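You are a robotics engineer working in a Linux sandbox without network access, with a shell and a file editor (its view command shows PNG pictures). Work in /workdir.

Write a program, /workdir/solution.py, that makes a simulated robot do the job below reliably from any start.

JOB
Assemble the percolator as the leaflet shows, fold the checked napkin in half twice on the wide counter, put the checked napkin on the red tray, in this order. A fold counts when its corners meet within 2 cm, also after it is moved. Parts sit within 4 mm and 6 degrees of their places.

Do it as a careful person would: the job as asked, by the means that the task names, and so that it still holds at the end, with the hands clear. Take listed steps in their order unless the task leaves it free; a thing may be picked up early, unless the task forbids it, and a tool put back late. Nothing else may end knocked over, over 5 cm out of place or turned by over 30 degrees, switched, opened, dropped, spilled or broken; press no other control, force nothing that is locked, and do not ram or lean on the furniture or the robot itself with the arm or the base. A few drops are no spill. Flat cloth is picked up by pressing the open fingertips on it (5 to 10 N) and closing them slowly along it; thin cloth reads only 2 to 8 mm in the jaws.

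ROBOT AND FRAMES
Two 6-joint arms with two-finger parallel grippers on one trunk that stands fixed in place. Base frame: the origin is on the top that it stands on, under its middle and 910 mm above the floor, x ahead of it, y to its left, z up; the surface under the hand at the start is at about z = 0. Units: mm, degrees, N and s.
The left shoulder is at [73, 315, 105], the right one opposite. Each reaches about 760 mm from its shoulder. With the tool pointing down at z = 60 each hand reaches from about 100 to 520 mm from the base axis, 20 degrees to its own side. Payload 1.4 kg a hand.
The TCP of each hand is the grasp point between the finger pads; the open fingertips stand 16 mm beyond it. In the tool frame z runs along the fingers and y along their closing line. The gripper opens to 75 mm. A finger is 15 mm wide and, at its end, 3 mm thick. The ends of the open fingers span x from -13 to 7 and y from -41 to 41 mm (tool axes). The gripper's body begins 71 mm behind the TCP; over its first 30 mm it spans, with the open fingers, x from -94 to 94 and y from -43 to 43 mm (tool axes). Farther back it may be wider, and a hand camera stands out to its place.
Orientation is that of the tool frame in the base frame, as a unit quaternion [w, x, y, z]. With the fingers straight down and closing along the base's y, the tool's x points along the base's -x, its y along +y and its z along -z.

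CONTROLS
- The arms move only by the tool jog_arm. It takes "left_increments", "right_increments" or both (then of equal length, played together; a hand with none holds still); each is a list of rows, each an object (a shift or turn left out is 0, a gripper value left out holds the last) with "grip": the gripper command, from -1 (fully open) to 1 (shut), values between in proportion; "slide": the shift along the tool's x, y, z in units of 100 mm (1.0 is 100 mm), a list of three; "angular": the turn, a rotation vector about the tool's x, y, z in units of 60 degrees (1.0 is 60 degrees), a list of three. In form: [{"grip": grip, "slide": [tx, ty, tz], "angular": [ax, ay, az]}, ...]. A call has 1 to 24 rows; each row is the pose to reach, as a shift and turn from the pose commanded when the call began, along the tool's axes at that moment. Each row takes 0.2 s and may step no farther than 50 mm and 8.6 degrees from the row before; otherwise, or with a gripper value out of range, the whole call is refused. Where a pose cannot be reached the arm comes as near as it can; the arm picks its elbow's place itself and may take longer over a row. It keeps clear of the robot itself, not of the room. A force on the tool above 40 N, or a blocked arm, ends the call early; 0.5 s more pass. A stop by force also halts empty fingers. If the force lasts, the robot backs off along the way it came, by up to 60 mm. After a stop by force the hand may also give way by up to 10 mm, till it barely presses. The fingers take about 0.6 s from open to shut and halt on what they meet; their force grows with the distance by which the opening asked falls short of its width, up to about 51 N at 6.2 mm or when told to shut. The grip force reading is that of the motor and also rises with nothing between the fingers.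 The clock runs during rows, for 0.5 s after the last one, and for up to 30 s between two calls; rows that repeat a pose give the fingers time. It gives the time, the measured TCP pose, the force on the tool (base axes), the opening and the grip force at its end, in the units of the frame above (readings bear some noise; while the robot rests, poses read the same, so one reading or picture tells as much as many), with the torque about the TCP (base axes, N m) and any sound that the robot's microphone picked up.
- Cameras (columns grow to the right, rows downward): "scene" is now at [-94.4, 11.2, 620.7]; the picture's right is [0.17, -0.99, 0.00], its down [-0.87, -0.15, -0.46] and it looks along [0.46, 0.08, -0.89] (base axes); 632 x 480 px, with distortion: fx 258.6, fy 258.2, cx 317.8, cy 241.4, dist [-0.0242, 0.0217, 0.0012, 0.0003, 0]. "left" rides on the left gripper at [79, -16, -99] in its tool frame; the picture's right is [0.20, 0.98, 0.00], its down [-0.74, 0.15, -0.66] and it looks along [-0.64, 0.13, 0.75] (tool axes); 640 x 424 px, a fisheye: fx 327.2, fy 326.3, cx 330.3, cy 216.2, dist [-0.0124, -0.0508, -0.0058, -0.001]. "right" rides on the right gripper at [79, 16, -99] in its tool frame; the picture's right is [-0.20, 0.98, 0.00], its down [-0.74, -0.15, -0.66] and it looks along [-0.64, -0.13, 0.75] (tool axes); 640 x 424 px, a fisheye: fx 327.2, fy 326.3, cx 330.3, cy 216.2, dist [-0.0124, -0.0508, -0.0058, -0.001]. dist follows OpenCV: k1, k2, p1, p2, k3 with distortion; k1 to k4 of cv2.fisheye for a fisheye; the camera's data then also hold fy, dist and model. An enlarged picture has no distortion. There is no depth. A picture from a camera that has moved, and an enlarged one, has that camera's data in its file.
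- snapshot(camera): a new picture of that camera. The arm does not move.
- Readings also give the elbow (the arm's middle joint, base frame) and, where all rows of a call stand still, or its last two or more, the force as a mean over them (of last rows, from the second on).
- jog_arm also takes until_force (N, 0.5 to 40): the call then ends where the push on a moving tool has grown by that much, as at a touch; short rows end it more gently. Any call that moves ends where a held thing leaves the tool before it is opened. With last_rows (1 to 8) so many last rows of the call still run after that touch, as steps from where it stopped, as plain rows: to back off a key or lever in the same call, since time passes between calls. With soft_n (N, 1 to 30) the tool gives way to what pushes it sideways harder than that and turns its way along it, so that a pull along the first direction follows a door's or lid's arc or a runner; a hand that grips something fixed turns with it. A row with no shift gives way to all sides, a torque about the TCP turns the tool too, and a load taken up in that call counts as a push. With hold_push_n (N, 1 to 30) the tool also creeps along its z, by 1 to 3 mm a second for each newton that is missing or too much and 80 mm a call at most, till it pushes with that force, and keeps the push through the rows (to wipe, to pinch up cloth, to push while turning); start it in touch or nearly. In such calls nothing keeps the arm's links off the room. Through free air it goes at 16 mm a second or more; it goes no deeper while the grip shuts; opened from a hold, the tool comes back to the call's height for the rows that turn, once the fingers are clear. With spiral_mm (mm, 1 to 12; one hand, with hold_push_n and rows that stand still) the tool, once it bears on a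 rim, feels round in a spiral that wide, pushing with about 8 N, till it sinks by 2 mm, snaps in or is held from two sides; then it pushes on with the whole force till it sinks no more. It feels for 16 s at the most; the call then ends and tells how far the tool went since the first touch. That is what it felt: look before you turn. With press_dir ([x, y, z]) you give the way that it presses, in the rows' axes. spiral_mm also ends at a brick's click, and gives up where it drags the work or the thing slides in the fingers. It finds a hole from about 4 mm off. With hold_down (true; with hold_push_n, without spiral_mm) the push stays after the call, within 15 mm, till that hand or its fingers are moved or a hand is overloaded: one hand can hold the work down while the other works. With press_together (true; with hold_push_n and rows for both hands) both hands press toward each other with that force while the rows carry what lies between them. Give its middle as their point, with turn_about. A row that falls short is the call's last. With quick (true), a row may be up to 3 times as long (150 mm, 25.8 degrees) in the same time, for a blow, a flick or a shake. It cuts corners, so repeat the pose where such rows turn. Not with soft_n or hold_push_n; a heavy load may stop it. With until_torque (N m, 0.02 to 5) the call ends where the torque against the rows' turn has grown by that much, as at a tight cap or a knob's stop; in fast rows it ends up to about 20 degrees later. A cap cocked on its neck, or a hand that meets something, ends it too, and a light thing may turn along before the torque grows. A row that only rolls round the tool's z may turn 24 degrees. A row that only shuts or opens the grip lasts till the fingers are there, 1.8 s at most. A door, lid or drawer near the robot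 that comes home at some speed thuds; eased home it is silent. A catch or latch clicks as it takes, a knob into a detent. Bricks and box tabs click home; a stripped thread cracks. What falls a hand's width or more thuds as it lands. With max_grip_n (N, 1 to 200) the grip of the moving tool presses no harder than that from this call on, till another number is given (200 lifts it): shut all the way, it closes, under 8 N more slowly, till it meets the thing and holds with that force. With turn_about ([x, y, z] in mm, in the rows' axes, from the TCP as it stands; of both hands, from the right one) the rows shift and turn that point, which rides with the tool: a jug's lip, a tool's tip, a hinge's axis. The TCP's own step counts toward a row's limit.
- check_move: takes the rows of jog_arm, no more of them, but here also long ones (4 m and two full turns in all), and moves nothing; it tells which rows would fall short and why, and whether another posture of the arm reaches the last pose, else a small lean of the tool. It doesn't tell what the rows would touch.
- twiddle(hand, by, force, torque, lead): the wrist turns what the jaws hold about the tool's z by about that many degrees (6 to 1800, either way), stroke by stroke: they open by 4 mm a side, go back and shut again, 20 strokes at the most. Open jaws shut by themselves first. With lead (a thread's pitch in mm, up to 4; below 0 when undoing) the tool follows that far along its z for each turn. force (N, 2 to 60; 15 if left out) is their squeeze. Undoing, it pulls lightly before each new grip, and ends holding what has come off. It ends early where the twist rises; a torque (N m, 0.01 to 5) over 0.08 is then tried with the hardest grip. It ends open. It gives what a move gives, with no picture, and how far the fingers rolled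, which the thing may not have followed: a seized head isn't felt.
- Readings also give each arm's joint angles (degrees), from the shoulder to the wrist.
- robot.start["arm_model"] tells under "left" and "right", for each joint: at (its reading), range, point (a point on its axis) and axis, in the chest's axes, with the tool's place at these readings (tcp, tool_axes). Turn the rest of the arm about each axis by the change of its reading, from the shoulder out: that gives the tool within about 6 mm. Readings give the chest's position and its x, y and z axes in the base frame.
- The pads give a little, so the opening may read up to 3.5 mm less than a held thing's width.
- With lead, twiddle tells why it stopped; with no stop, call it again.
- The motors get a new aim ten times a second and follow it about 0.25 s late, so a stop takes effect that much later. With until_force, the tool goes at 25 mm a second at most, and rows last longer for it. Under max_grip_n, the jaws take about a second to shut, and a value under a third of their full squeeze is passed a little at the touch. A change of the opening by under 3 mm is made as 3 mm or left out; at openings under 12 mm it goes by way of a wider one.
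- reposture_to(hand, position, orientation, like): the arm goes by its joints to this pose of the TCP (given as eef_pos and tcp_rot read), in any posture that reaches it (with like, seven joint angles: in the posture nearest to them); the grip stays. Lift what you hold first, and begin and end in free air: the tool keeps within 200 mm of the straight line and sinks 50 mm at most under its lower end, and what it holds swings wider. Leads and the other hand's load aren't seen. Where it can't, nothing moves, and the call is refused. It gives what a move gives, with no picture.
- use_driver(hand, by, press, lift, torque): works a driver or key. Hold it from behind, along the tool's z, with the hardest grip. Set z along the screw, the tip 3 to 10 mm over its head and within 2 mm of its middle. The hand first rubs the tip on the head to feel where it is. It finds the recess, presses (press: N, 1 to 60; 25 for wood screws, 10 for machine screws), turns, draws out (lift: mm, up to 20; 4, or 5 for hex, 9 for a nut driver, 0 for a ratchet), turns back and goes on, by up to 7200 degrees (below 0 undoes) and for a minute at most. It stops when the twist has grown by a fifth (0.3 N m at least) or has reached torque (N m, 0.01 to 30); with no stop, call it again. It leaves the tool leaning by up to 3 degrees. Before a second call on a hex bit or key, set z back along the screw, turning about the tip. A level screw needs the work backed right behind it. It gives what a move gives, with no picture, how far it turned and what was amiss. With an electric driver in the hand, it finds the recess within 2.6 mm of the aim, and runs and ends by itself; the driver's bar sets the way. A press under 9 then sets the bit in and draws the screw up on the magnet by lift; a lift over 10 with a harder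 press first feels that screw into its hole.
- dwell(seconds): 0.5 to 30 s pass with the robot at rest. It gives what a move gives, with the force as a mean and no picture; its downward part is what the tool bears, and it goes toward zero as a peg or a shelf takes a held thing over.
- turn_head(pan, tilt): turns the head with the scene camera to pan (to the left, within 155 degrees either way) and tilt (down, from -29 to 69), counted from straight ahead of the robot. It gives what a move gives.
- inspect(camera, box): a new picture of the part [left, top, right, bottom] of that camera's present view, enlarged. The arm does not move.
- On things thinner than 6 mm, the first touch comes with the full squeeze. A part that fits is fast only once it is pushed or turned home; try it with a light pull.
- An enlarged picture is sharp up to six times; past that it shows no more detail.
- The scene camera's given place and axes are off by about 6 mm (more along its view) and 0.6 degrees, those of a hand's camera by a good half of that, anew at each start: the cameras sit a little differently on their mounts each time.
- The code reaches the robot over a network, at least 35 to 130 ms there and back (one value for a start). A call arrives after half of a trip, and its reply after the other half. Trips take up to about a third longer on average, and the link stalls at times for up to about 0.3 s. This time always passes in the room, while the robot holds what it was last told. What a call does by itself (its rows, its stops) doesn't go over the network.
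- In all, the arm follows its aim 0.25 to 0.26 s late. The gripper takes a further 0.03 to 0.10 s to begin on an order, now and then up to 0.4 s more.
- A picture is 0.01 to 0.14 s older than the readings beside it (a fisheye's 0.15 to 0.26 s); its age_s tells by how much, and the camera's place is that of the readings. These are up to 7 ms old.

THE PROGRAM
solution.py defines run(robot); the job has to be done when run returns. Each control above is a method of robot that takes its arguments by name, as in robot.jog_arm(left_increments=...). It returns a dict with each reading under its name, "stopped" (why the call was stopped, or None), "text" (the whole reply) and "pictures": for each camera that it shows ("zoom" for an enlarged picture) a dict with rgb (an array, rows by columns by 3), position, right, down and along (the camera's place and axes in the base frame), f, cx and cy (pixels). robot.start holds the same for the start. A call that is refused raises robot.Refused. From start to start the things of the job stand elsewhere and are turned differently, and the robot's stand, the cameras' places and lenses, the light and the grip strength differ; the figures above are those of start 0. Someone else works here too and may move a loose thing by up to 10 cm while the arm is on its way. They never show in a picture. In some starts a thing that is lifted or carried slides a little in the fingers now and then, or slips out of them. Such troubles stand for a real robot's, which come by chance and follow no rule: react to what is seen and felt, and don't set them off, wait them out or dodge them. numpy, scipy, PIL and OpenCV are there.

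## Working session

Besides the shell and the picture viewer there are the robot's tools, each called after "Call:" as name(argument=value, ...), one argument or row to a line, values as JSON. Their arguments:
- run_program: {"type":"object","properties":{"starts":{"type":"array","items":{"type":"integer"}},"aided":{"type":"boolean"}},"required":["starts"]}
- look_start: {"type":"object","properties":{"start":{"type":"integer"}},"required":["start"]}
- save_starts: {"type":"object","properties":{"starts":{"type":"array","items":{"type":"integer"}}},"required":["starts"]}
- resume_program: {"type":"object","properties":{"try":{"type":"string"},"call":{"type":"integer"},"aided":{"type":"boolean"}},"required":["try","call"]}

Start 0 reads:
t: 0.0
left_eef_pos: [209.0, 517.0, 112.1]
left_tcp_rot: [-0.004, -0.001, 1.0, 0.004]
left_force: [0.3, 0.2, -0.1]
left_moment: [0.02, 0.0, -0.01]
left_width: 75.0
left_gripper_force: 0.1
left_joint angles: [-47.9, 4.0, 0.0, 103.4, 72.5, 90.7, -47.8]
left_elbow: [86.0, 329.0, 368.0]
right_eef_pos: [398.6, -296.5, 118.4]
right_tcp_rot: [-0.016, -0.001, 1.0, 0.003]
right_force: [-0.2, -0.3, -0.3]
right_moment: [0.05, -0.01, -0.03]
right_width: 75.0
right_gripper_force: 0.0
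right_joint angles: [0.4, 26.7, 0.0, 73.4, 81.8, 89.6, 0.3]
right_elbow: [198.9, -299.0, 340.8]
chest position: [0.0, -0.1, 105.1]
chest axes: [[1.0, 0.0, 0.0], [0.0, 1.0, 0.0], [0.0, 0.0, 1.0]]
head pan, tilt: [9.7, 62.4]
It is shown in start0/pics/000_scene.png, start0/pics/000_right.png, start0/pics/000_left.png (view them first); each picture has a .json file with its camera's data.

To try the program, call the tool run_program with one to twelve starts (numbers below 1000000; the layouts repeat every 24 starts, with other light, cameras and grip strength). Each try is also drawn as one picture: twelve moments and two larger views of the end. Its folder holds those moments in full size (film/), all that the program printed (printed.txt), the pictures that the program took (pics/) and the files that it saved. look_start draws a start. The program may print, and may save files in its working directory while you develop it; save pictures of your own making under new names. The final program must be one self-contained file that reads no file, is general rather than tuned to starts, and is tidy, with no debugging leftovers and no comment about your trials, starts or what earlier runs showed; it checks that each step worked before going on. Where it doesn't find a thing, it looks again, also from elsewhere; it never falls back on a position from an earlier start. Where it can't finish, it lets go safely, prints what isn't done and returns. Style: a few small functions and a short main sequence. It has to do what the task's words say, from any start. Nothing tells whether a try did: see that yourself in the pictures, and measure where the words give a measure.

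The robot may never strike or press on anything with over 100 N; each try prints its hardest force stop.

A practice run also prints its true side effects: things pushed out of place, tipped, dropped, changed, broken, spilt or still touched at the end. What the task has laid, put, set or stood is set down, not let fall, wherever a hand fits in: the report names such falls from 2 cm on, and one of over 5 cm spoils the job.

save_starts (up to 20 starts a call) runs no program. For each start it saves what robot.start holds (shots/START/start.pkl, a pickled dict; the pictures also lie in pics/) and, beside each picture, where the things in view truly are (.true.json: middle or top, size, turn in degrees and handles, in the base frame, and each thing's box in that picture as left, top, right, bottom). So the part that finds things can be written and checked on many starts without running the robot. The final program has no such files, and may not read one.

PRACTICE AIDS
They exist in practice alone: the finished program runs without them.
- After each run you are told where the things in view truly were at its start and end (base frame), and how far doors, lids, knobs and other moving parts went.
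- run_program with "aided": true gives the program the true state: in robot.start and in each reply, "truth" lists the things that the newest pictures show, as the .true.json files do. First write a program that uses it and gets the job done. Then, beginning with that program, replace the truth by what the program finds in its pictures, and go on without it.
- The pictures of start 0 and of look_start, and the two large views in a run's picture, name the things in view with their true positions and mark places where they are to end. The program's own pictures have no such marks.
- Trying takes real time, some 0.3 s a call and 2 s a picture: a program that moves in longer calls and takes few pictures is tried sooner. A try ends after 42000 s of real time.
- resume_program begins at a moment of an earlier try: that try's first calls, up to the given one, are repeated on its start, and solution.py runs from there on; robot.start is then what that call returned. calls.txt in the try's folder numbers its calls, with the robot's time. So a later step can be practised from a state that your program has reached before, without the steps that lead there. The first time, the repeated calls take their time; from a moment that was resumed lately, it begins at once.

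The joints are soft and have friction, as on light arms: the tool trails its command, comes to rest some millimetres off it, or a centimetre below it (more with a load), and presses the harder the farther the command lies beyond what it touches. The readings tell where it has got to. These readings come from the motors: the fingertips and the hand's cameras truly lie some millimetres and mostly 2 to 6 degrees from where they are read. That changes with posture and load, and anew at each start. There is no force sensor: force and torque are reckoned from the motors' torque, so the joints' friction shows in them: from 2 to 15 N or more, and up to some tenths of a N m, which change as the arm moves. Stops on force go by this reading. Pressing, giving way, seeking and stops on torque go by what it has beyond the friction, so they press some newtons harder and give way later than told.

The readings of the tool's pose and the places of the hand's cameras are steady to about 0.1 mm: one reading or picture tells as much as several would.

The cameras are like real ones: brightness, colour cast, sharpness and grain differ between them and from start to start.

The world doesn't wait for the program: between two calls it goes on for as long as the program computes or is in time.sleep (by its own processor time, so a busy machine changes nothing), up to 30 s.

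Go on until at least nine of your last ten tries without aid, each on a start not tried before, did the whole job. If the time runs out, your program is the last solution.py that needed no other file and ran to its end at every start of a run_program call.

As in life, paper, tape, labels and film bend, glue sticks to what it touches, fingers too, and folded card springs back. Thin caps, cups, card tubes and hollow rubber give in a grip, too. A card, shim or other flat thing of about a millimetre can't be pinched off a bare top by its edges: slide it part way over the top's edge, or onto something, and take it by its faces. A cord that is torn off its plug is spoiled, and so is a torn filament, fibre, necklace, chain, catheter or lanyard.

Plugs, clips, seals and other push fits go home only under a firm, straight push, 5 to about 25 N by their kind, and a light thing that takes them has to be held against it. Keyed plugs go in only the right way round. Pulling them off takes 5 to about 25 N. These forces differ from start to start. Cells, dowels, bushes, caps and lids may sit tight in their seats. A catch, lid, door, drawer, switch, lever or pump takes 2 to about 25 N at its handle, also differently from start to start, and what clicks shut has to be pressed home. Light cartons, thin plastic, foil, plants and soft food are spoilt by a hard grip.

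```bash
cd /workdir; ls -laR . | head -50; cat start0/pics/*.json; nproc; free -g; python3 -c "import cv2, scipy, numpy; print(cv2.__version__, scipy.__version__, numpy.__version__)"; pip list 2>/dev/null
```

```text
.:
total 16
drwxr-xr-x  4 agent agent 4096 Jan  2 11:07 .
drwxr-xr-x 22 root  root  4096 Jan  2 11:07 ..
drwxr-xr-x  2 agent agent 4096 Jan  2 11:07 pics
drwxr-xr-x  3 agent agent 4096 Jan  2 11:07 start0

./pics:
total 8
drwxr-xr-x 2 agent agent 4096 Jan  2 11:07 .
drwxr-xr-x 4 agent agent 4096 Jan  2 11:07 ..

./start0:
total 12
drwxr-xr-x 3 agent agent 4096 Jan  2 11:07 .
drwxr-xr-x 4 agent agent 4096 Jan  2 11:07 ..
drwxr-xr-x 2 agent agent 4096 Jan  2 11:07 pics

./start0/pics:
total 1176
drwxr-xr-x 2 agent agent   4096 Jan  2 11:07 .
drwxr-xr-x 3 agent agent   4096 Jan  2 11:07 ..
-rw-r--r-- 1 agent agent    272 Jan  1  1970 000_left.json
-rw-r--r-- 1 agent agent 376306 Jan  1  1970 000_left.png
-rw-r--r-- 1 agent agent    275 Jan  1  1970 000_right.json
-rw-r--r-- 1 agent agent 357159 Jan  1  1970 000_right.png
-rw-r--r-- 1 agent agent    270 Jan  1  1970 000_scene.json
-rw-r--r-- 1 agent agent 444749 Jan  1  1970 000_scene.png
{"position": [132.2, 499.8, 211.8], "right": [-0.2045, 0.9788, 0.0092], "down": [0.7441, 0.1494, 0.6511], "along": [0.636, 0.1399, -0.7589], "f": 327.2, "cx": 330.3, "cy": 216.2, "fy": 326.3, "dist": [-0.0124, -0.0508, -0.0058, -0.001], "model": "fisheye", "age_s": 0.255}{"position": [322.0, -281.2, 220.0], "right": [0.2018, 0.9794, -0.001], "down": [0.7597, -0.1559, 0.6313], "along": [0.6181, -0.1281, -0.7756], "f": 327.2, "cx": 330.3, "cy": 216.2, "fy": 326.3, "dist": [-0.0124, -0.0508, -0.0058, -0.001], "model": "fisheye", "age_s": 0.216}{"position": [-94.4, 11.2, 620.7], "right": [0.1683, -0.9857, 0.0], "down": [-0.8733, -0.1491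, -0.4637], "along": [0.4571, 0.078, -0.886], "f": 258.6, "cx": 317.8, "cy": 241.4, "fy": 258.2, "dist": [-0.0242, 0.0217, 0.0012, 0.0003, 0], "model": "radial", "age_s": 0.029}2
               total        used        free      shared  buff/cache   available
Mem:               3           0           3           0           0           3
Swap:              0           0           0
4.12.0 1.16.1 2.3.5
```

View /workdir/start0/pics/000_scene.png

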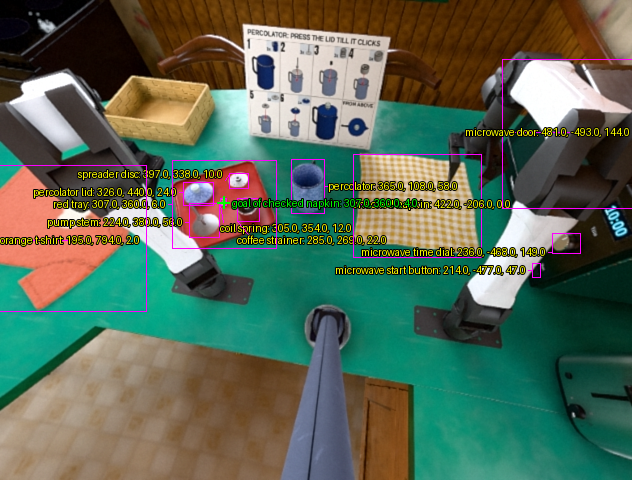

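View /workdir/start0/pics/000_right.png

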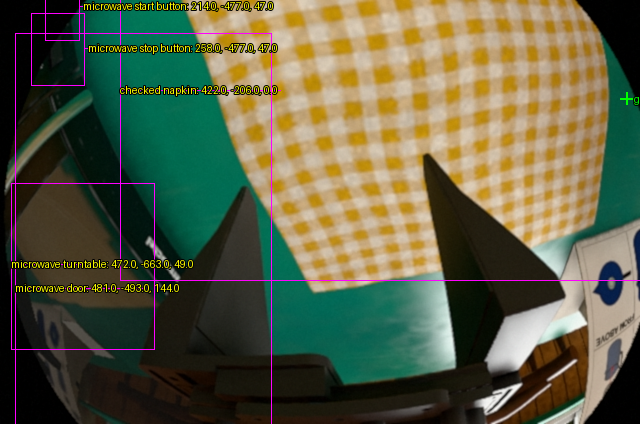

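View /workdir/start0/pics/000_left.png

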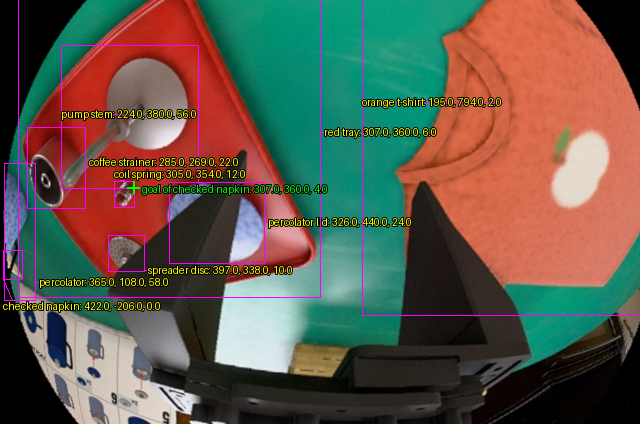

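Call:
save_starts(
  starts=[0,1,2,3,4,5,6,7,8,9,10,11,12,13,14,15,16,17,18,19],
)

```text
shots/0: start.pkl, pics/000_scene.true.json, pics/000_right.true.json, pics/000_left.true.json
shots/1: start.pkl, pics/000_scene.true.json, pics/000_right.true.json, pics/000_left.true.json
shots/2: start.pkl, pics/000_scene.true.json, pics/000_right.true.json, pics/000_left.true.json
shots/3: start.pkl, pics/000_scene.true.json, pics/000_right.true.json, pics/000_left.true.json
shots/4: start.pkl, pics/000_scene.true.json, pics/000_right.true.json, pics/000_left.true.json
shots/5: start.pkl, pics/000_scene.true.json, pics/000_right.true.json, pics/000_left.true.json
shots/6: start.pkl, pics/000_scene.true.json, pics/000_right.true.json, pics/000_left.true.json
shots/7: start.pkl, pics/000_scene.true.json, pics/000_right.true.json, pics/000_left.true.json
shots/8: start.pkl, pics/000_scene.true.json, pics/000_right.true.json, pics/000_left.true.json
shots/9: start.pkl, pics/000_scene.true.json, pics/000_right.true.json, pics/000_left.true.json
shots/10: start.pkl, pics/000_scene.true.json, pics/000_right.true.json, pics/000_left.true.json
shots/11: start.pkl, pics/000_scene.true.json, pics/000_right.true.json, pics/000_left.true.json
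shots/12: start.pkl, pics/000_scene.true.json, pics/000_right.true.json, pics/000_left.true.json
shots/13: start.pkl, pics/000_scene.true.json, pics/000_right.true.json, pics/000_left.true.json
shots/14: start.pkl, pics/000_scene.true.json, pics/000_right.true.json, pics/000_left.true.json
shots/15: start.pkl, pics/000_scene.true.json, pics/000_right.true.json, pics/000_left.true.json
shots/16: start.pkl, pics/000_scene.true.json, pics/000_right.true.json, pics/000_left.true.json
shots/17: start.pkl, pics/000_scene.true.json, pics/000_right.true.json, pics/000_left.true.json
shots/18: start.pkl, pics/000_scene.true.json, pics/000_right.true.json, pics/000_left.true.json
shots/19: start.pkl, pics/000_scene.true.json, pics/000_right.true.json, pics/000_left.true.json
```

Call:
look_start(
  start=1,
)

```text
t: 0.0
left_eef_pos: [397.2, 296.3, 112.7]
left_tcp_rot: [-0.01, 0.0, 1.0, -0.002]
left_force: [0.2, -0.5, -0.2]
left_moment: [0.02, 0.02, 0.01]
left_width: 74.9
left_gripper_force: 0.0
left_joint angles: [0.4, 25.7, 0.0, 76.1, 79.5, 89.7, 0.4]
left_elbow: [194.0, 298.8, 342.9]
right_eef_pos: [398.7, -296.0, 118.5]
right_tcp_rot: [-0.015, 0.0, 1.0, 0.003]
right_force: [0.1, -0.1, -0.1]
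right_moment: [0.0, 0.0, 0.03]
right_width: 74.9
right_gripper_force: 0.0
right_joint angles: [0.4, 26.6, 0.0, 73.5, 81.6, 89.7, 0.4]
right_elbow: [198.0, -298.9, 340.9]
chest position: [0.0, -0.1, 104.9]
chest axes: [[1.0, 0.0, 0.0], [0.0, 1.0, 0.0], [0.0, 0.0, 1.0]]
head pan, tilt: [3.4, 64.1]
pictures: runs/002_start1/pics/000_scene.png, runs/002_start1/pics/000_right.png, runs/002_start1/pics/000_left.png
```

```bash
cd /workdir; ls shots/0 shots/0/pics; python3 -c "
import pickle,json
s=pickle.load(open('shots/0/start.pkl','rb'))
for k,v in s.items():
    if k=='pictures':
        for c,p in v.items(): print(c,{a:(b if a!='rgb' else b.shape) for a,b in p.items()})
    else: print(k,':',v)
"; cat shots/0/pics/000_scene.true.json
```

```text
shots/0:
pics
start.pkl

shots/0/pics:
000_left.json
000_left.png
000_left.true.json
000_right.json
000_right.png
000_right.true.json
000_scene.json
000_scene.png
000_scene.true.json
stopped : None
text : t: 0.0
left_eef_pos: [209.0, 517.0, 112.1]
left_tcp_rot: [-0.004, -0.001, 1.0, 0.004]
left_force: [0.3, 0.2, -0.1]
left_moment: [0.02, 0.0, -0.01]
left_width: 75.0
left_gripper_force: 0.1
left_joint angles: [-47.9, 4.0, 0.0, 103.4, 72.5, 90.7, -47.8]
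left_elbow: [86.0, 329.0, 368.0]
right_eef_pos: [398.6, -296.5, 118.4]
right_tcp_rot: [-0.016, -0.001, 1.0, 0.003]
right_force: [-0.2, -0.3, -0.3]
right_moment: [0.05, -0.01, -0.03]
right_width: 75.0
right_gripper_force: 0.0
right_joint angles: [0.4, 26.7, 0.0, 73.4, 81.8, 89.6, 0.3]
right_elbow: [198.9, -299.0, 340.8]
chest position: [0.0, -0.1, 105.1]
chest axes: [[1.0, 0.0, 0.0], [0.0, 1.0, 0.0], [0.0, 0.0, 1.0]]
head pan, tilt: [9.7, 62.4]
t : 0.0
left_eef_pos : [209.0, 517.0, 112.1]
left_tcp_rot : [-0.004, -0.001, 1.0, 0.004]
left_force : [0.3, 0.2, -0.1]
left_moment : [0.02, 0.0, -0.01]
left_width : 75.0
left_gripper_force : 0.1
left_joint angles : [-47.9, 4.0, 0.0, 103.4, 72.5, 90.7, -47.8]
left_elbow : [86.0, 329.0, 368.0]
right_eef_pos : [398.6, -296.5, 118.4]
right_tcp_rot : [-0.016, -0.001, 1.0, 0.003]
right_force : [-0.2, -0.3, -0.3]
right_moment : [0.05, -0.01, -0.03]
right_width : 75.0
right_gripper_force : 0.0
right_joint angles : [0.4, 26.7, 0.0, 73.4, 81.8, 89.6, 0.3]
right_elbow : [198.9, -299.0, 340.8]
chest position : [0.0, -0.1, 105.1]
chest axes : [[1.0, 0.0, 0.0], [0.0, 1.0, 0.0], [0.0, 0.0, 1.0]]
head pan, tilt : [9.7, 62.4]
scene {'position': array([-94.4,  11.2, 620.7]), 'right': array([ 0.1683, -0.9857,  0.    ]), 'down': array([-0.8733, -0.1491, -0.4637]), 'along': array([ 0.4571,  0.078 , -0.886 ]), 'f': 258.6, 'cx': 317.8, 'cy': 241.4, 'fy': 258.2, 'dist': array([-0.0242,  0.0217,  0.0012,  0.0003,  0.    ]), 'model': 'radial', 'age_s': 0.029, 'rgb': (480, 632, 3)}
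right {'position': array([ 322. , -281.2,  220. ]), 'right': array([ 0.2018,  0.9794, -0.001 ]), 'down': array([ 0.7597, -0.1559,  0.6313]), 'along': array([ 0.6181, -0.1281, -0.7756]), 'f': 327.2, 'cx': 330.3, 'cy': 216.2, 'fy': 326.3, 'dist': array([-0.0124, -0.0508, -0.0058, -0.001 ]), 'model': 'fisheye', 'age_s': 0.216, 'rgb': (424, 640, 3)}
left {'position': array([132.2, 499.8, 211.8]), 'right': array([-0.2045,  0.9788,  0.0092]), 'down': array([0.7441, 0.1494, 0.6511]), 'along': array([ 0.636 ,  0.1399, -0.7589]), 'f': 327.2, 'cx': 330.3, 'cy': 216.2, 'fy': 326.3, 'dist': array([-0.0124, -0.0508, -0.0058, -0.001 ]), 'model': 'fisheye', 'age_s': 0.255, 'rgb': (424, 640, 3)}
arm_model : {'left': {'at': [-47.94, 4.04, 0.0, 103.45, 72.5, 90.69, -47.84], 'range': [[-148.0, 173.0], [-88.0, 118.0], [0.0, 0.0], [2.0, 175.0], [-88.0, 88.0], [2.0, 178.0], [-118.0, 118.0]], 'point': [[60.0, 300.0, -40.9], [73.4, 314.8, 0.0], [73.4, 314.8, 0.0], [85.9, 328.6, 263.4], [254.5, 515.5, 247.0], [280.9, 544.9, 173.0], [254.2, 515.8, 137.7]], 'axis': [[0.0, 0.0, -1.0], [-0.7425, 0.6699, 0.0], [0.0, 0.0, 0.0], [-0.7425, 0.6699, 0.0], [-0.7425, 0.6699, 0.0], [0.6699, 0.7425, 0.0002], [0.0088, -0.0083, 0.9999]], 'slides': [False, False, False, False, False, False, False], 'tcp': [209.0, 516.8, 7.1], 'tool_axes': [[-1.0, -0.0018, 0.0088], [-0.0018, 1.0, 0.0083], [-0.0088, 0.0083, -0.9999]]}, 'right': {'at': [0.38, 26.69, 0.0, 73.38, 81.77, 89.6, 0.31], 'range': [[-148.0, 173.0], [-88.0, 118.0], [0.0, 0.0], [2.0, 175.0], [-88.0, 88.0], [2.0, 178.0], [-118.0, 118.0]], 'point': [[60.0, -300.0, -40.9], [80.0, -299.8, 0.0], [80.0, -299.8, 0.0], [198.6, -299.1, 235.9], [450.3, -297.4, 252.2], [487.4, -297.2, 176.9], [446.8, -297.2, 142.9]], 'axis': [[0.0, 0.0, 1.0], [-0.0066, 1.0, 0.0], [0.0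, 0.0, 0.0], [-0.0066, 1.0, 0.0], [-0.0066, 1.0, 0.0], [-0.9995, -0.0066, 0.0322], [-0.0322, 0.0067, -0.9995]], 'slides': [False, False, False, False, False, False, False], 'tcp': [398.6, -296.4, 13.4], 'tool_axes': [[-0.9995, -0.0012, 0.0322], [-0.001, 1.0, 0.0067], [-0.0322, 0.0067, -0.9995]]}}
{"time_s": 0.0, "things": [{"name": "percolator", "centre": [365.0, 108.0, 58.0], "size": [139.0, 84.0, 115.0], "yaw": 176.0, "tilt": 0, "foot_top_z": [0.0, 115.0], "box": [291, 159, 324, 213]}, {"name": "pump stem", "centre": [224.0, 380.0, 56.0], "size": [74.0, 74.0, 104.0], "yaw": 122.0, "tilt": 0, "foot_top_z": [4.0, 108.0], "box": [189, 203, 219, 237]}, {"name": "coil spring", "centre": [305.0, 354.0, 12.0], "size": [15.0, 15.0, 16.0], "yaw": 122.0, "tilt": 0, "foot_top_z": [4.0, 20.0], "box": [220, 198, 226, 205]}, {"name": "coffee strainer", "centre": [285.0, 269.0, 22.0], "size": [58.0, 57.0, 36.0], "yaw": 122.0, "tilt": 0, "foot_top_z": [4.0, 40.0], "box": [237, 198, 259, 221]}, {"name": "spreader disc", "centre": [397.0, 338.0, 10.0], "size": [60.0, 60.0, 12.0], "yaw": 122.0, "tilt": 0, "foot_top_z": [4.0, 16.0], "box": [229, 173, 248, 188]}, {"name": "percolator lid", "centre": [326.0, 440.0, 24.0], "size": [86.0, 86.0, 39.0], "yaw": 122.0, "tilt": 0, "foot_top_z": [4.0, 43.0], "box": [183, 182, 213, 205]}, {"name": "checked napkin", "centre": [422.0, -206.0, 0.0], "corners": [[255.0, -379.0, 1.0], [597.0, -368.0, 1.0], [579.0, -26.0, 1.0], [238.0, -36.0, 1.0]], "top_z": 3.0, "own_corners": [[238.0, -36.0, 1.0], [255.0, -379.0, 1.0], [597.0, -368.0, 1.0], [579.0, -26.0, 1.0]], "lies_open": 1.0, "box": [353, 154, 481, 257]}, {"name": "wide counter", "top": [400.0, 70.0, 0.0], "size": [940.0, 940.0], "yaw": -90.0}, {"name": "red tray", "top": [307.0, 360.0, 4.0], "size":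 [250.0, 250.0], "yaw": 122.0}, {"name": "red tray", "centre": [307.0, 360.0, 6.0], "size": [260.0, 260.0, 12.0], "yaw": 122.0, "tilt": 0, "foot_top_z": [0.0, 12.0], "box": [172, 160, 276, 248]}, {"name": "microwave door", "centre": [481.0, -493.0, 144.0], "handles": [[321.0, -441.0, 144.0]], "moves": "turns", "axis": [0.0, 0.0, -1.0], "pivot": [668.0, -479.0, 138.0], "now": 0.0, "shut_open": [0.0, 100.0], "box": [502, 59, 651, 208]}, {"name": "microwave time dial", "centre": [236.0, -468.0, 149.0], "handles": [[236.0, -465.0, 149.0]], "moves": "turns", "axis": [0.0, -1.0, 0.0], "pivot": [236.0, -479.0, 149.0], "now": 0.0, "shut_open": [0.0, 330.0], "box": [552, 233, 580, 253]}, {"name": "microwave stop button", "centre": [258.0, -477.0, 47.0], "handles": [[258.0, -475.0, 47.0]], "moves": "slides", "axis": [0.0, -1.0, 0.0], "now": -0.0, "shut_open": [0.0, 2.0]}, {"name": "microwave start button", "centre": [214.0, -477.0, 47.0], "handles": [[214.0, -475.0, 47.0]], "moves": "slides", "axis": [0.0, -1.0, 0.0], "now": -0.0, "shut_open": [0.0, 2.0], "box": [532, 263, 540, 277]}, {"name": "orange t-shirt", "centre": [195.0, 794.0, 2.0], "corners": [[-57.0, 679.0, 3.0], [447.0, 679.0, 3.0], [362.0, 1025.0, 2.0], [29.0, 1025.0, 2.0]], "top_z": 8.0, "own_corners": [[362.0, 1025.0, 2.0], [29.0, 1025.0, 2.0], [-57.0, 679.0, 3.0], [447.0, 679.0, 3.0]], "lies_open": 1.0, "neck": [195.0, 591.0, 2.0], "box": [-11, 165, 146, 311]}, {"name": "microwave turntable", "centre": [472.0, -663.0, 49.0], "moves": "turns", "axis": [0.0, 0.0, 1.0], "pivot": [472.0, -663.0, 40.0], "now": 0.0, "shut_open": [0.0, 90.0]}]}
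```

Call:
save_starts(
  starts=[20,21,22,23,24,25,48],
)

```text
shots/20: start.pkl, pics/000_scene.true.json, pics/000_right.true.json, pics/000_left.true.json
shots/21: start.pkl, pics/000_scene.true.json, pics/000_right.true.json, pics/000_left.true.json
shots/22: start.pkl, pics/000_scene.true.json, pics/000_right.true.json, pics/000_left.true.json
shots/23: start.pkl, pics/000_scene.true.json, pics/000_right.true.json, pics/000_left.true.json
shots/24: start.pkl, pics/000_scene.true.json, pics/000_right.true.json, pics/000_left.true.json
shots/25: start.pkl, pics/000_scene.true.json, pics/000_right.true.json, pics/000_left.true.json
shots/48: start.pkl, pics/000_scene.true.json, pics/000_right.true.json, pics/000_left.true.json
```

View /workdir/runs/002_start1/pics/000_scene.png

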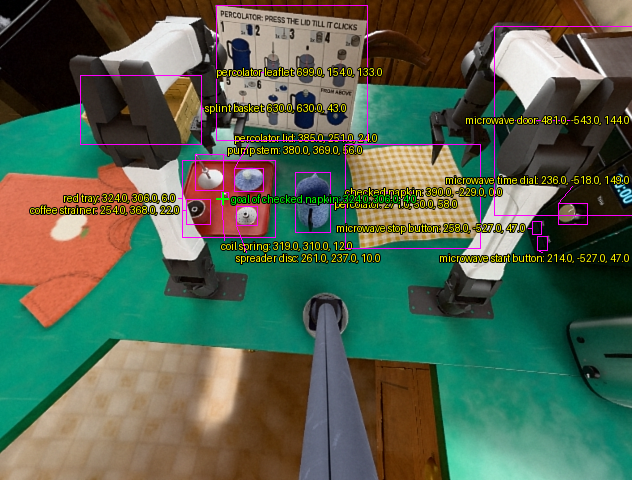

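```bash
cd /workdir; python3 -c "
import pickle,json,glob
import numpy as np
for s in list(range(26))+[48]:
    T={}
    for c in ['scene','left','right']:
        for t in json.load(open(f'shots/{s}/pics/000_{c}.true.json'))['things']:
            if 'centre' in t: T[t['name']]=t
    st=pickle.load(open(f'shots/{s}/start.pkl','rb'))
    print('---',s,st['left_eef_pos'],st['right_eef_pos'],st['head pan, tilt'], st['chest position'])
    for n,t in T.items():
        if 'microwave' in n and 'door' not in n: continue
        print('   ',n,t['centre'],t.get('size'),t.get('yaw'),t.get('own_corners','') if 'napkin' in n else '')
" > layouts.txt; head -120 layouts.txt
python3 -c "
import cv2,numpy as np
ims=[cv2.imread(f'shots/{s}/pics/000_scene.png') for s in range(24)]
for k in range(2):
    rows=[np.hstack([im[0:330,40:600] for im in ims[k*12+r*3:k*12+r*3+3]]) for r in range(4)]
    cv2.imwrite(f'pics/all{k}.png',np.vstack(rows))
"
```

```text
--- 0 [209.0, 517.0, 112.1] [398.6, -296.5, 118.4] [9.7, 62.4] [0.0, -0.1, 105.1]
    percolator [365.0, 108.0, 58.0] [139.0, 84.0, 115.0] 176.0 
    pump stem [224.0, 380.0, 56.0] [74.0, 74.0, 104.0] 122.0 
    coil spring [305.0, 354.0, 12.0] [15.0, 15.0, 16.0] 122.0 
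    coffee strainer [285.0, 269.0, 22.0] [58.0, 57.0, 36.0] 122.0 
    spreader disc [397.0, 338.0, 10.0] [60.0, 60.0, 12.0] 122.0 
    percolator lid [326.0, 440.0, 24.0] [86.0, 86.0, 39.0] 122.0 
    checked napkin [422.0, -206.0, 0.0] None None [[238.0, -36.0, 1.0], [255.0, -379.0, 1.0], [597.0, -368.0, 1.0], [579.0, -26.0, 1.0]]
    red tray [307.0, 360.0, 6.0] [260.0, 260.0, 12.0] 122.0 
    microwave door [481.0, -493.0, 144.0] None None 
    orange t-shirt [195.0, 794.0, 2.0] None None 
--- 1 [397.2, 296.3, 112.7] [398.7, -296.0, 118.5] [3.4, 64.1] [0.0, -0.1, 104.9]
    percolator [271.0, 50.0, 58.0] [139.0, 84.0, 115.0] -2.0 
    pump stem [380.0, 369.0, 56.0] [74.0, 74.0, 104.0] 3.0 
    coil spring [319.0, 310.0, 12.0] [15.0, 15.0, 16.0] 3.0 
    coffee strainer [254.0, 368.0, 22.0] [58.0, 57.0, 36.0] 3.0 
    spreader disc [261.0, 237.0, 10.0] [60.0, 60.0, 12.0] 3.0 
    percolator lid [385.0, 251.0, 24.0] [86.0, 86.0, 39.0] 3.0 
    checked napkin [390.0, -229.0, 0.0] None None [[187.0, -82.0, 1.0], [245.0, -421.0, 1.0], [583.0, -370.0, 1.0], [525.0, -31.0, 1.0]]
    red tray [324.0, 306.0, 6.0] [260.0, 260.0, 12.0] 3.0 
    microwave door [481.0, -543.0, 144.0] None None 
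    percolator leaflet [699.0, 154.0, 133.0] [420.0, 193.0, 265.0] -96.0 
    splint basket [630.0, 630.0, 43.0] [218.0, 288.0, 85.0] -180.0 
--- 2 [397.5, 296.5, 101.1] [397.9, -296.0, 115.7] [1.7, 62.1] [0.1, 0.0, 105.2]
    percolator [431.0, 58.0, 58.0] [139.0, 84.0, 115.0] 157.0 
    pump stem [255.0, 235.0, 56.0] [74.0, 74.0, 104.0] 179.0 
    coil spring [320.0, 289.0, 12.0] [15.0, 15.0, 16.0] 179.0 
    coffee strainer [381.0, 226.0, 22.0] [58.0, 57.0, 36.0] 179.0 
    spreader disc [383.0, 358.0, 10.0] [60.0, 60.0, 12.0] 179.0 
    percolator lid [259.0, 353.0, 24.0] [86.0, 86.0, 39.0] 179.0 
    checked napkin [412.0, -269.0, 0.0] None None [[240.0, -87.0, 1.0], [234.0, -430.0, 1.0], [575.0, -442.0, 1.0], [582.0, -100.0, 1.0]]
    red tray [316.0, 294.0, 6.0] [260.0, 260.0, 12.0] 179.0 
    microwave door [481.0, -543.0, 144.0] None None 
    percolator leaflet [741.0, 104.0, 133.0] [420.0, 193.0, 265.0] -89.0 
    splint basket [630.0, 630.0, 43.0] [218.0, 288.0, 85.0] -180.0 
--- 3 [198.3, 524.4, 115.0] [395.0, -296.3, 122.4] [9.9, 63.4] [-0.1, -0.1, 105.0]
    percolator [441.0, 120.0, 58.0] [139.0, 84.0, 115.0] -131.0 
    pump stem [281.0, 349.0, 56.0] [74.0, 74.0, 104.0] -178.0 
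    coil spring [343.0, 408.0, 12.0] [15.0, 15.0, 16.0] -178.0 
    coffee strainer [407.0, 349.0, 22.0] [58.0, 57.0, 36.0] -178.0 
    spreader disc [402.0, 480.0, 10.0] [60.0, 60.0, 12.0] -178.0 
    percolator lid [278.0, 467.0, 24.0] [86.0, 86.0, 39.0] -178.0 
    checked napkin [392.0, -166.0, 0.0] None None [[164.0, -63.0, 1.0], [288.0, -384.0, 1.0], [609.0, -266.0, 1.0], [486.0, 54.0, 1.0]]
    red tray [339.0, 412.0, 6.0] [260.0, 260.0, 12.0] -178.0 
    microwave door [481.0, -493.0, 144.0] None None 
    orange t-shirt [195.0, 794.0, 2.0] None None 
--- 4 [207.8, 518.6, 125.0] [398.1, -296.6, 126.6] [4.5, 64.3] [-0.2, -0.2, 105.0]
    percolator [410.0, 139.0, 58.0] [139.0, 84.0, 115.0] -155.0 
    pump stem [406.0, 322.0, 56.0] [74.0, 74.0, 104.0] -88.0 
    coil spring [348.0, 385.0, 12.0] [15.0, 15.0, 16.0] -88.0 
    coffee strainer [408.0, 449.0, 22.0] [58.0, 57.0, 36.0] -88.0 
    spreader disc [276.0, 445.0, 10.0] [60.0, 60.0, 12.0] -88.0 
    percolator lid [288.0, 321.0, 24.0] [86.0, 86.0, 39.0] -88.0 
    checked napkin [375.0, -202.0, 0.0] None None [[186.0, -38.0, 1.0], [214.0, -380.0, 1.0], [555.0, -359.0, 1.0], [527.0, -17.0, 1.0]]
    red tray [344.0, 381.0, 6.0] [260.0, 260.0, 12.0] -88.0 
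    microwave door [481.0, -543.0, 144.0] None None 
    orange t-shirt [195.0, 744.0, 2.0] None None 
--- 5 [254.9, 597.3, 88.9] [398.5, -296.2, 118.3] [11.6, 63.7] [-0.1, 0.0, 105.0]
    percolator [386.0, 98.0, 58.0] [139.0, 84.0, 115.0] -168.0 
    pump stem [278.0, 461.0, 56.0] [74.0, 74.0, 104.0] 86.0 
    coil spring [329.0, 393.0, 12.0] [15.0, 15.0, 16.0] 86.0 
    coffee strainer [263.0, 336.0, 22.0] [58.0, 57.0, 36.0] 86.0 
    spreader disc [394.0, 326.0, 10.0] [60.0, 60.0, 12.0] 86.0 
    percolator lid [395.0, 450.0, 24.0] [86.0, 86.0, 39.0] 86.0 
    checked napkin [353.0, -197.0, 0.0] None None [[136.0, -73.0, 1.0], [228.0, -403.0, 1.0], [560.0, -318.0, 1.0], [468.0, 12.0, 1.0]]
    red tray [333.0, 397.0, 6.0] [260.0, 260.0, 12.0] 86.0 
    microwave door [481.0, -493.0, 144.0] None None 
    orange t-shirt [195.0, 794.0, 2.0] None None 
--- 6 [204.2, 519.7, 111.5] [398.7, -296.2, 118.3] [11.4, 61.6] [0.0, -0.0, 105.1]
    percolator [397.0, 113.0, 58.0] [139.0, 84.0, 115.0] 34.0 
    pump stem [277.0, 458.0, 56.0] [74.0, 74.0, 104.0] 101.0 
    coil spring [344.0, 405.0, 12.0] [15.0, 15.0, 16.0] 101.0 
    coffee strainer [295.0, 333.0, 22.0] [58.0, 57.0, 36.0] 101.0 
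    spreader disc [425.0, 357.0, 10.0] [60.0, 60.0, 12.0] 101.0 
    percolator lid [393.0, 478.0, 24.0] [86.0, 86.0, 39.0] 101.0 
    checked napkin [400.0, -146.0, 0.0] None None [[220.0, 28.0, 1.0], [229.0, -316.0, 1.0], [571.0, -312.0, 1.0], [562.0, 31.0, 1.0]]
    red tray [347.0, 410.0, 6.0] [260.0, 260.0, 12.0] 101.0 
    microwave door [481.0, -493.0, 144.0] None None 
    orange t-shirt [195.0, 794.0, 2.0] None None 
--- 7 [398.1, 296.1, 112.6] [398.1, -296.6, 119.3] [9.1, 62.3] [0.0, 0.1, 105.2]
    percolator [326.0, 106.0, 58.0] [139.0, 84.0, 115.0] -173.0 
    pump stem [414.0, 278.0, 56.0] [74.0, 74.0, 104.0] -81.0 
    coil spring [348.0, 333.0, 12.0] [15.0, 15.0, 16.0] -81.0 
    coffee strainer [400.0, 404.0, 22.0] [58.0, 57.0, 36.0] -81.0 
    spreader disc [270.0, 384.0, 10.0] [60.0, 60.0, 12.0] -81.0 
    percolator lid [297.0, 262.0, 24.0] [86.0, 86.0, 39.0] -81.0 
    checked napkin [375.0, -177.0, 0.0] None None [[173.0, -30.0, 1.0], [229.0, -368.0, 1.0], [568.0, -318.0, 1.0], [511.0, 20.0, 1.0]]
    red tray [345.0, 328.0, 6.0] [260.0, 260.0, 12.0] -81.0 
    microwave door [481.0, -493.0, 144.0] None None 
    percolator leaflet [659.0, 262.0, 133.0] [420.0, 193.0, 265.0] -88.0 
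--- 8 [398.4, 296.1, 112.0] [398.4, -296.2, 118.3] [3.2, 65.0] [0.1, 0.0, 104.9]
    percolator [333.0, 38.0, 58.0] [139.0, 84.0, 115.0] 175.0 
    pump stem [242.0, 242.0, 56.0] [74.0, 74.0, 104.0] 173.0 
    coil spring [312.0, 290.0, 12.0] [15.0, 15.0, 16.0] 173.0 
    coffee strainer [366.0, 221.0, 22.0] [58.0, 57.0, 36.0] 173.0 
    spreader disc [382.0, 352.0, 10.0] [60.0, 60.0, 12.0] 173.0 
    percolator lid [258.0, 359.0, 24.0] [86.0, 86.0, 39.0] 173.0 
    checked napkin [330.0, -194.0, 0.0] None None [[121.0, -56.0, 1.0], [193.0, -391.0, 1.0], [529.0, -326.0, 1.0], [457.0, 9.0, 1.0]]
    red tray [309.0, 294.0, 6.0] [260.0, 260.0, 12.0] 173.0 
    microwave door [431.0, -543.0, 144.0] None None 
    percolator leaflet [671.0, 124.0, 133.0] [420.0, 193.0, 265.0] -88.0 
    splint basket [580.0, 630.0, 43.0] [218.0, 288.0, 85.0] -180.0 
--- 9 [213.4, 515.2, 124.5] [397.6, -296.7, 126.3] [11.2, 65.8] [-0.1, 0.1, 105.0]
    percolator [412.0, 113.0, 58.0] [139.0, 84.0, 115.0] 174.0 
    pump stem [229.0, 399.0, 56.0] [74.0, 74.0, 104.0] 104.0 
    coil spring [299.0, 351.0, 12.0] [15.0, 15.0, 16.0] 104.0 
    coffee strainer [253.0, 276.0, 22.0] [58.0, 57.0, 36.0] 104.0 
    spreader disc [381.0, 307.0, 10.0] [60.0, 60.0, 12.0] 104.0 
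    percolator lid [344.0, 426.0, 24.0] [86.0, 86.0, 39.0] 104.0 
    checked napkin [390.0, -178.0, 0.0] None None [[193.0, -23.0, 1.0], [237.0, -364.0, 1.0], [577.0, -326.0, 1.0], [533.0, 14.0, 1.0]]
    microwave door [481.0, -493.0, 144.0] None None 
    red tray [301.0, 355.0, 6.0] [260.0, 260.0, 12.0] 104.0 
    orange t-shirt [195.0, 794.0, 2.0] None None 
--- 10 [192.1, 628.8, 111.2] [398.4, -296.7, 118.4] [16.7, 66.7] [0.1, -0.1, 105.0]
    percolator [355.0, 202.0, 58.0] [139.0, 84.0, 115.0] 6.0 
    pump stem [195.0, 376.0, 56.0] [74.0, 74.0, 104.0] 176.0 
    coil spring [263.0, 428.0, 12.0] [15.0, 15.0, 16.0] 176.0 
    coffee strainer [320.0, 362.0, 22.0] [58.0, 57.0, 36.0] 176.0 
    spreader disc [329.0, 494.0, 10.0] [60.0, 60.0, 12.0] 176.0 
    percolator lid [205.0, 494.0, 24.0] [86.0, 86.0, 39.0] 176.0 
```

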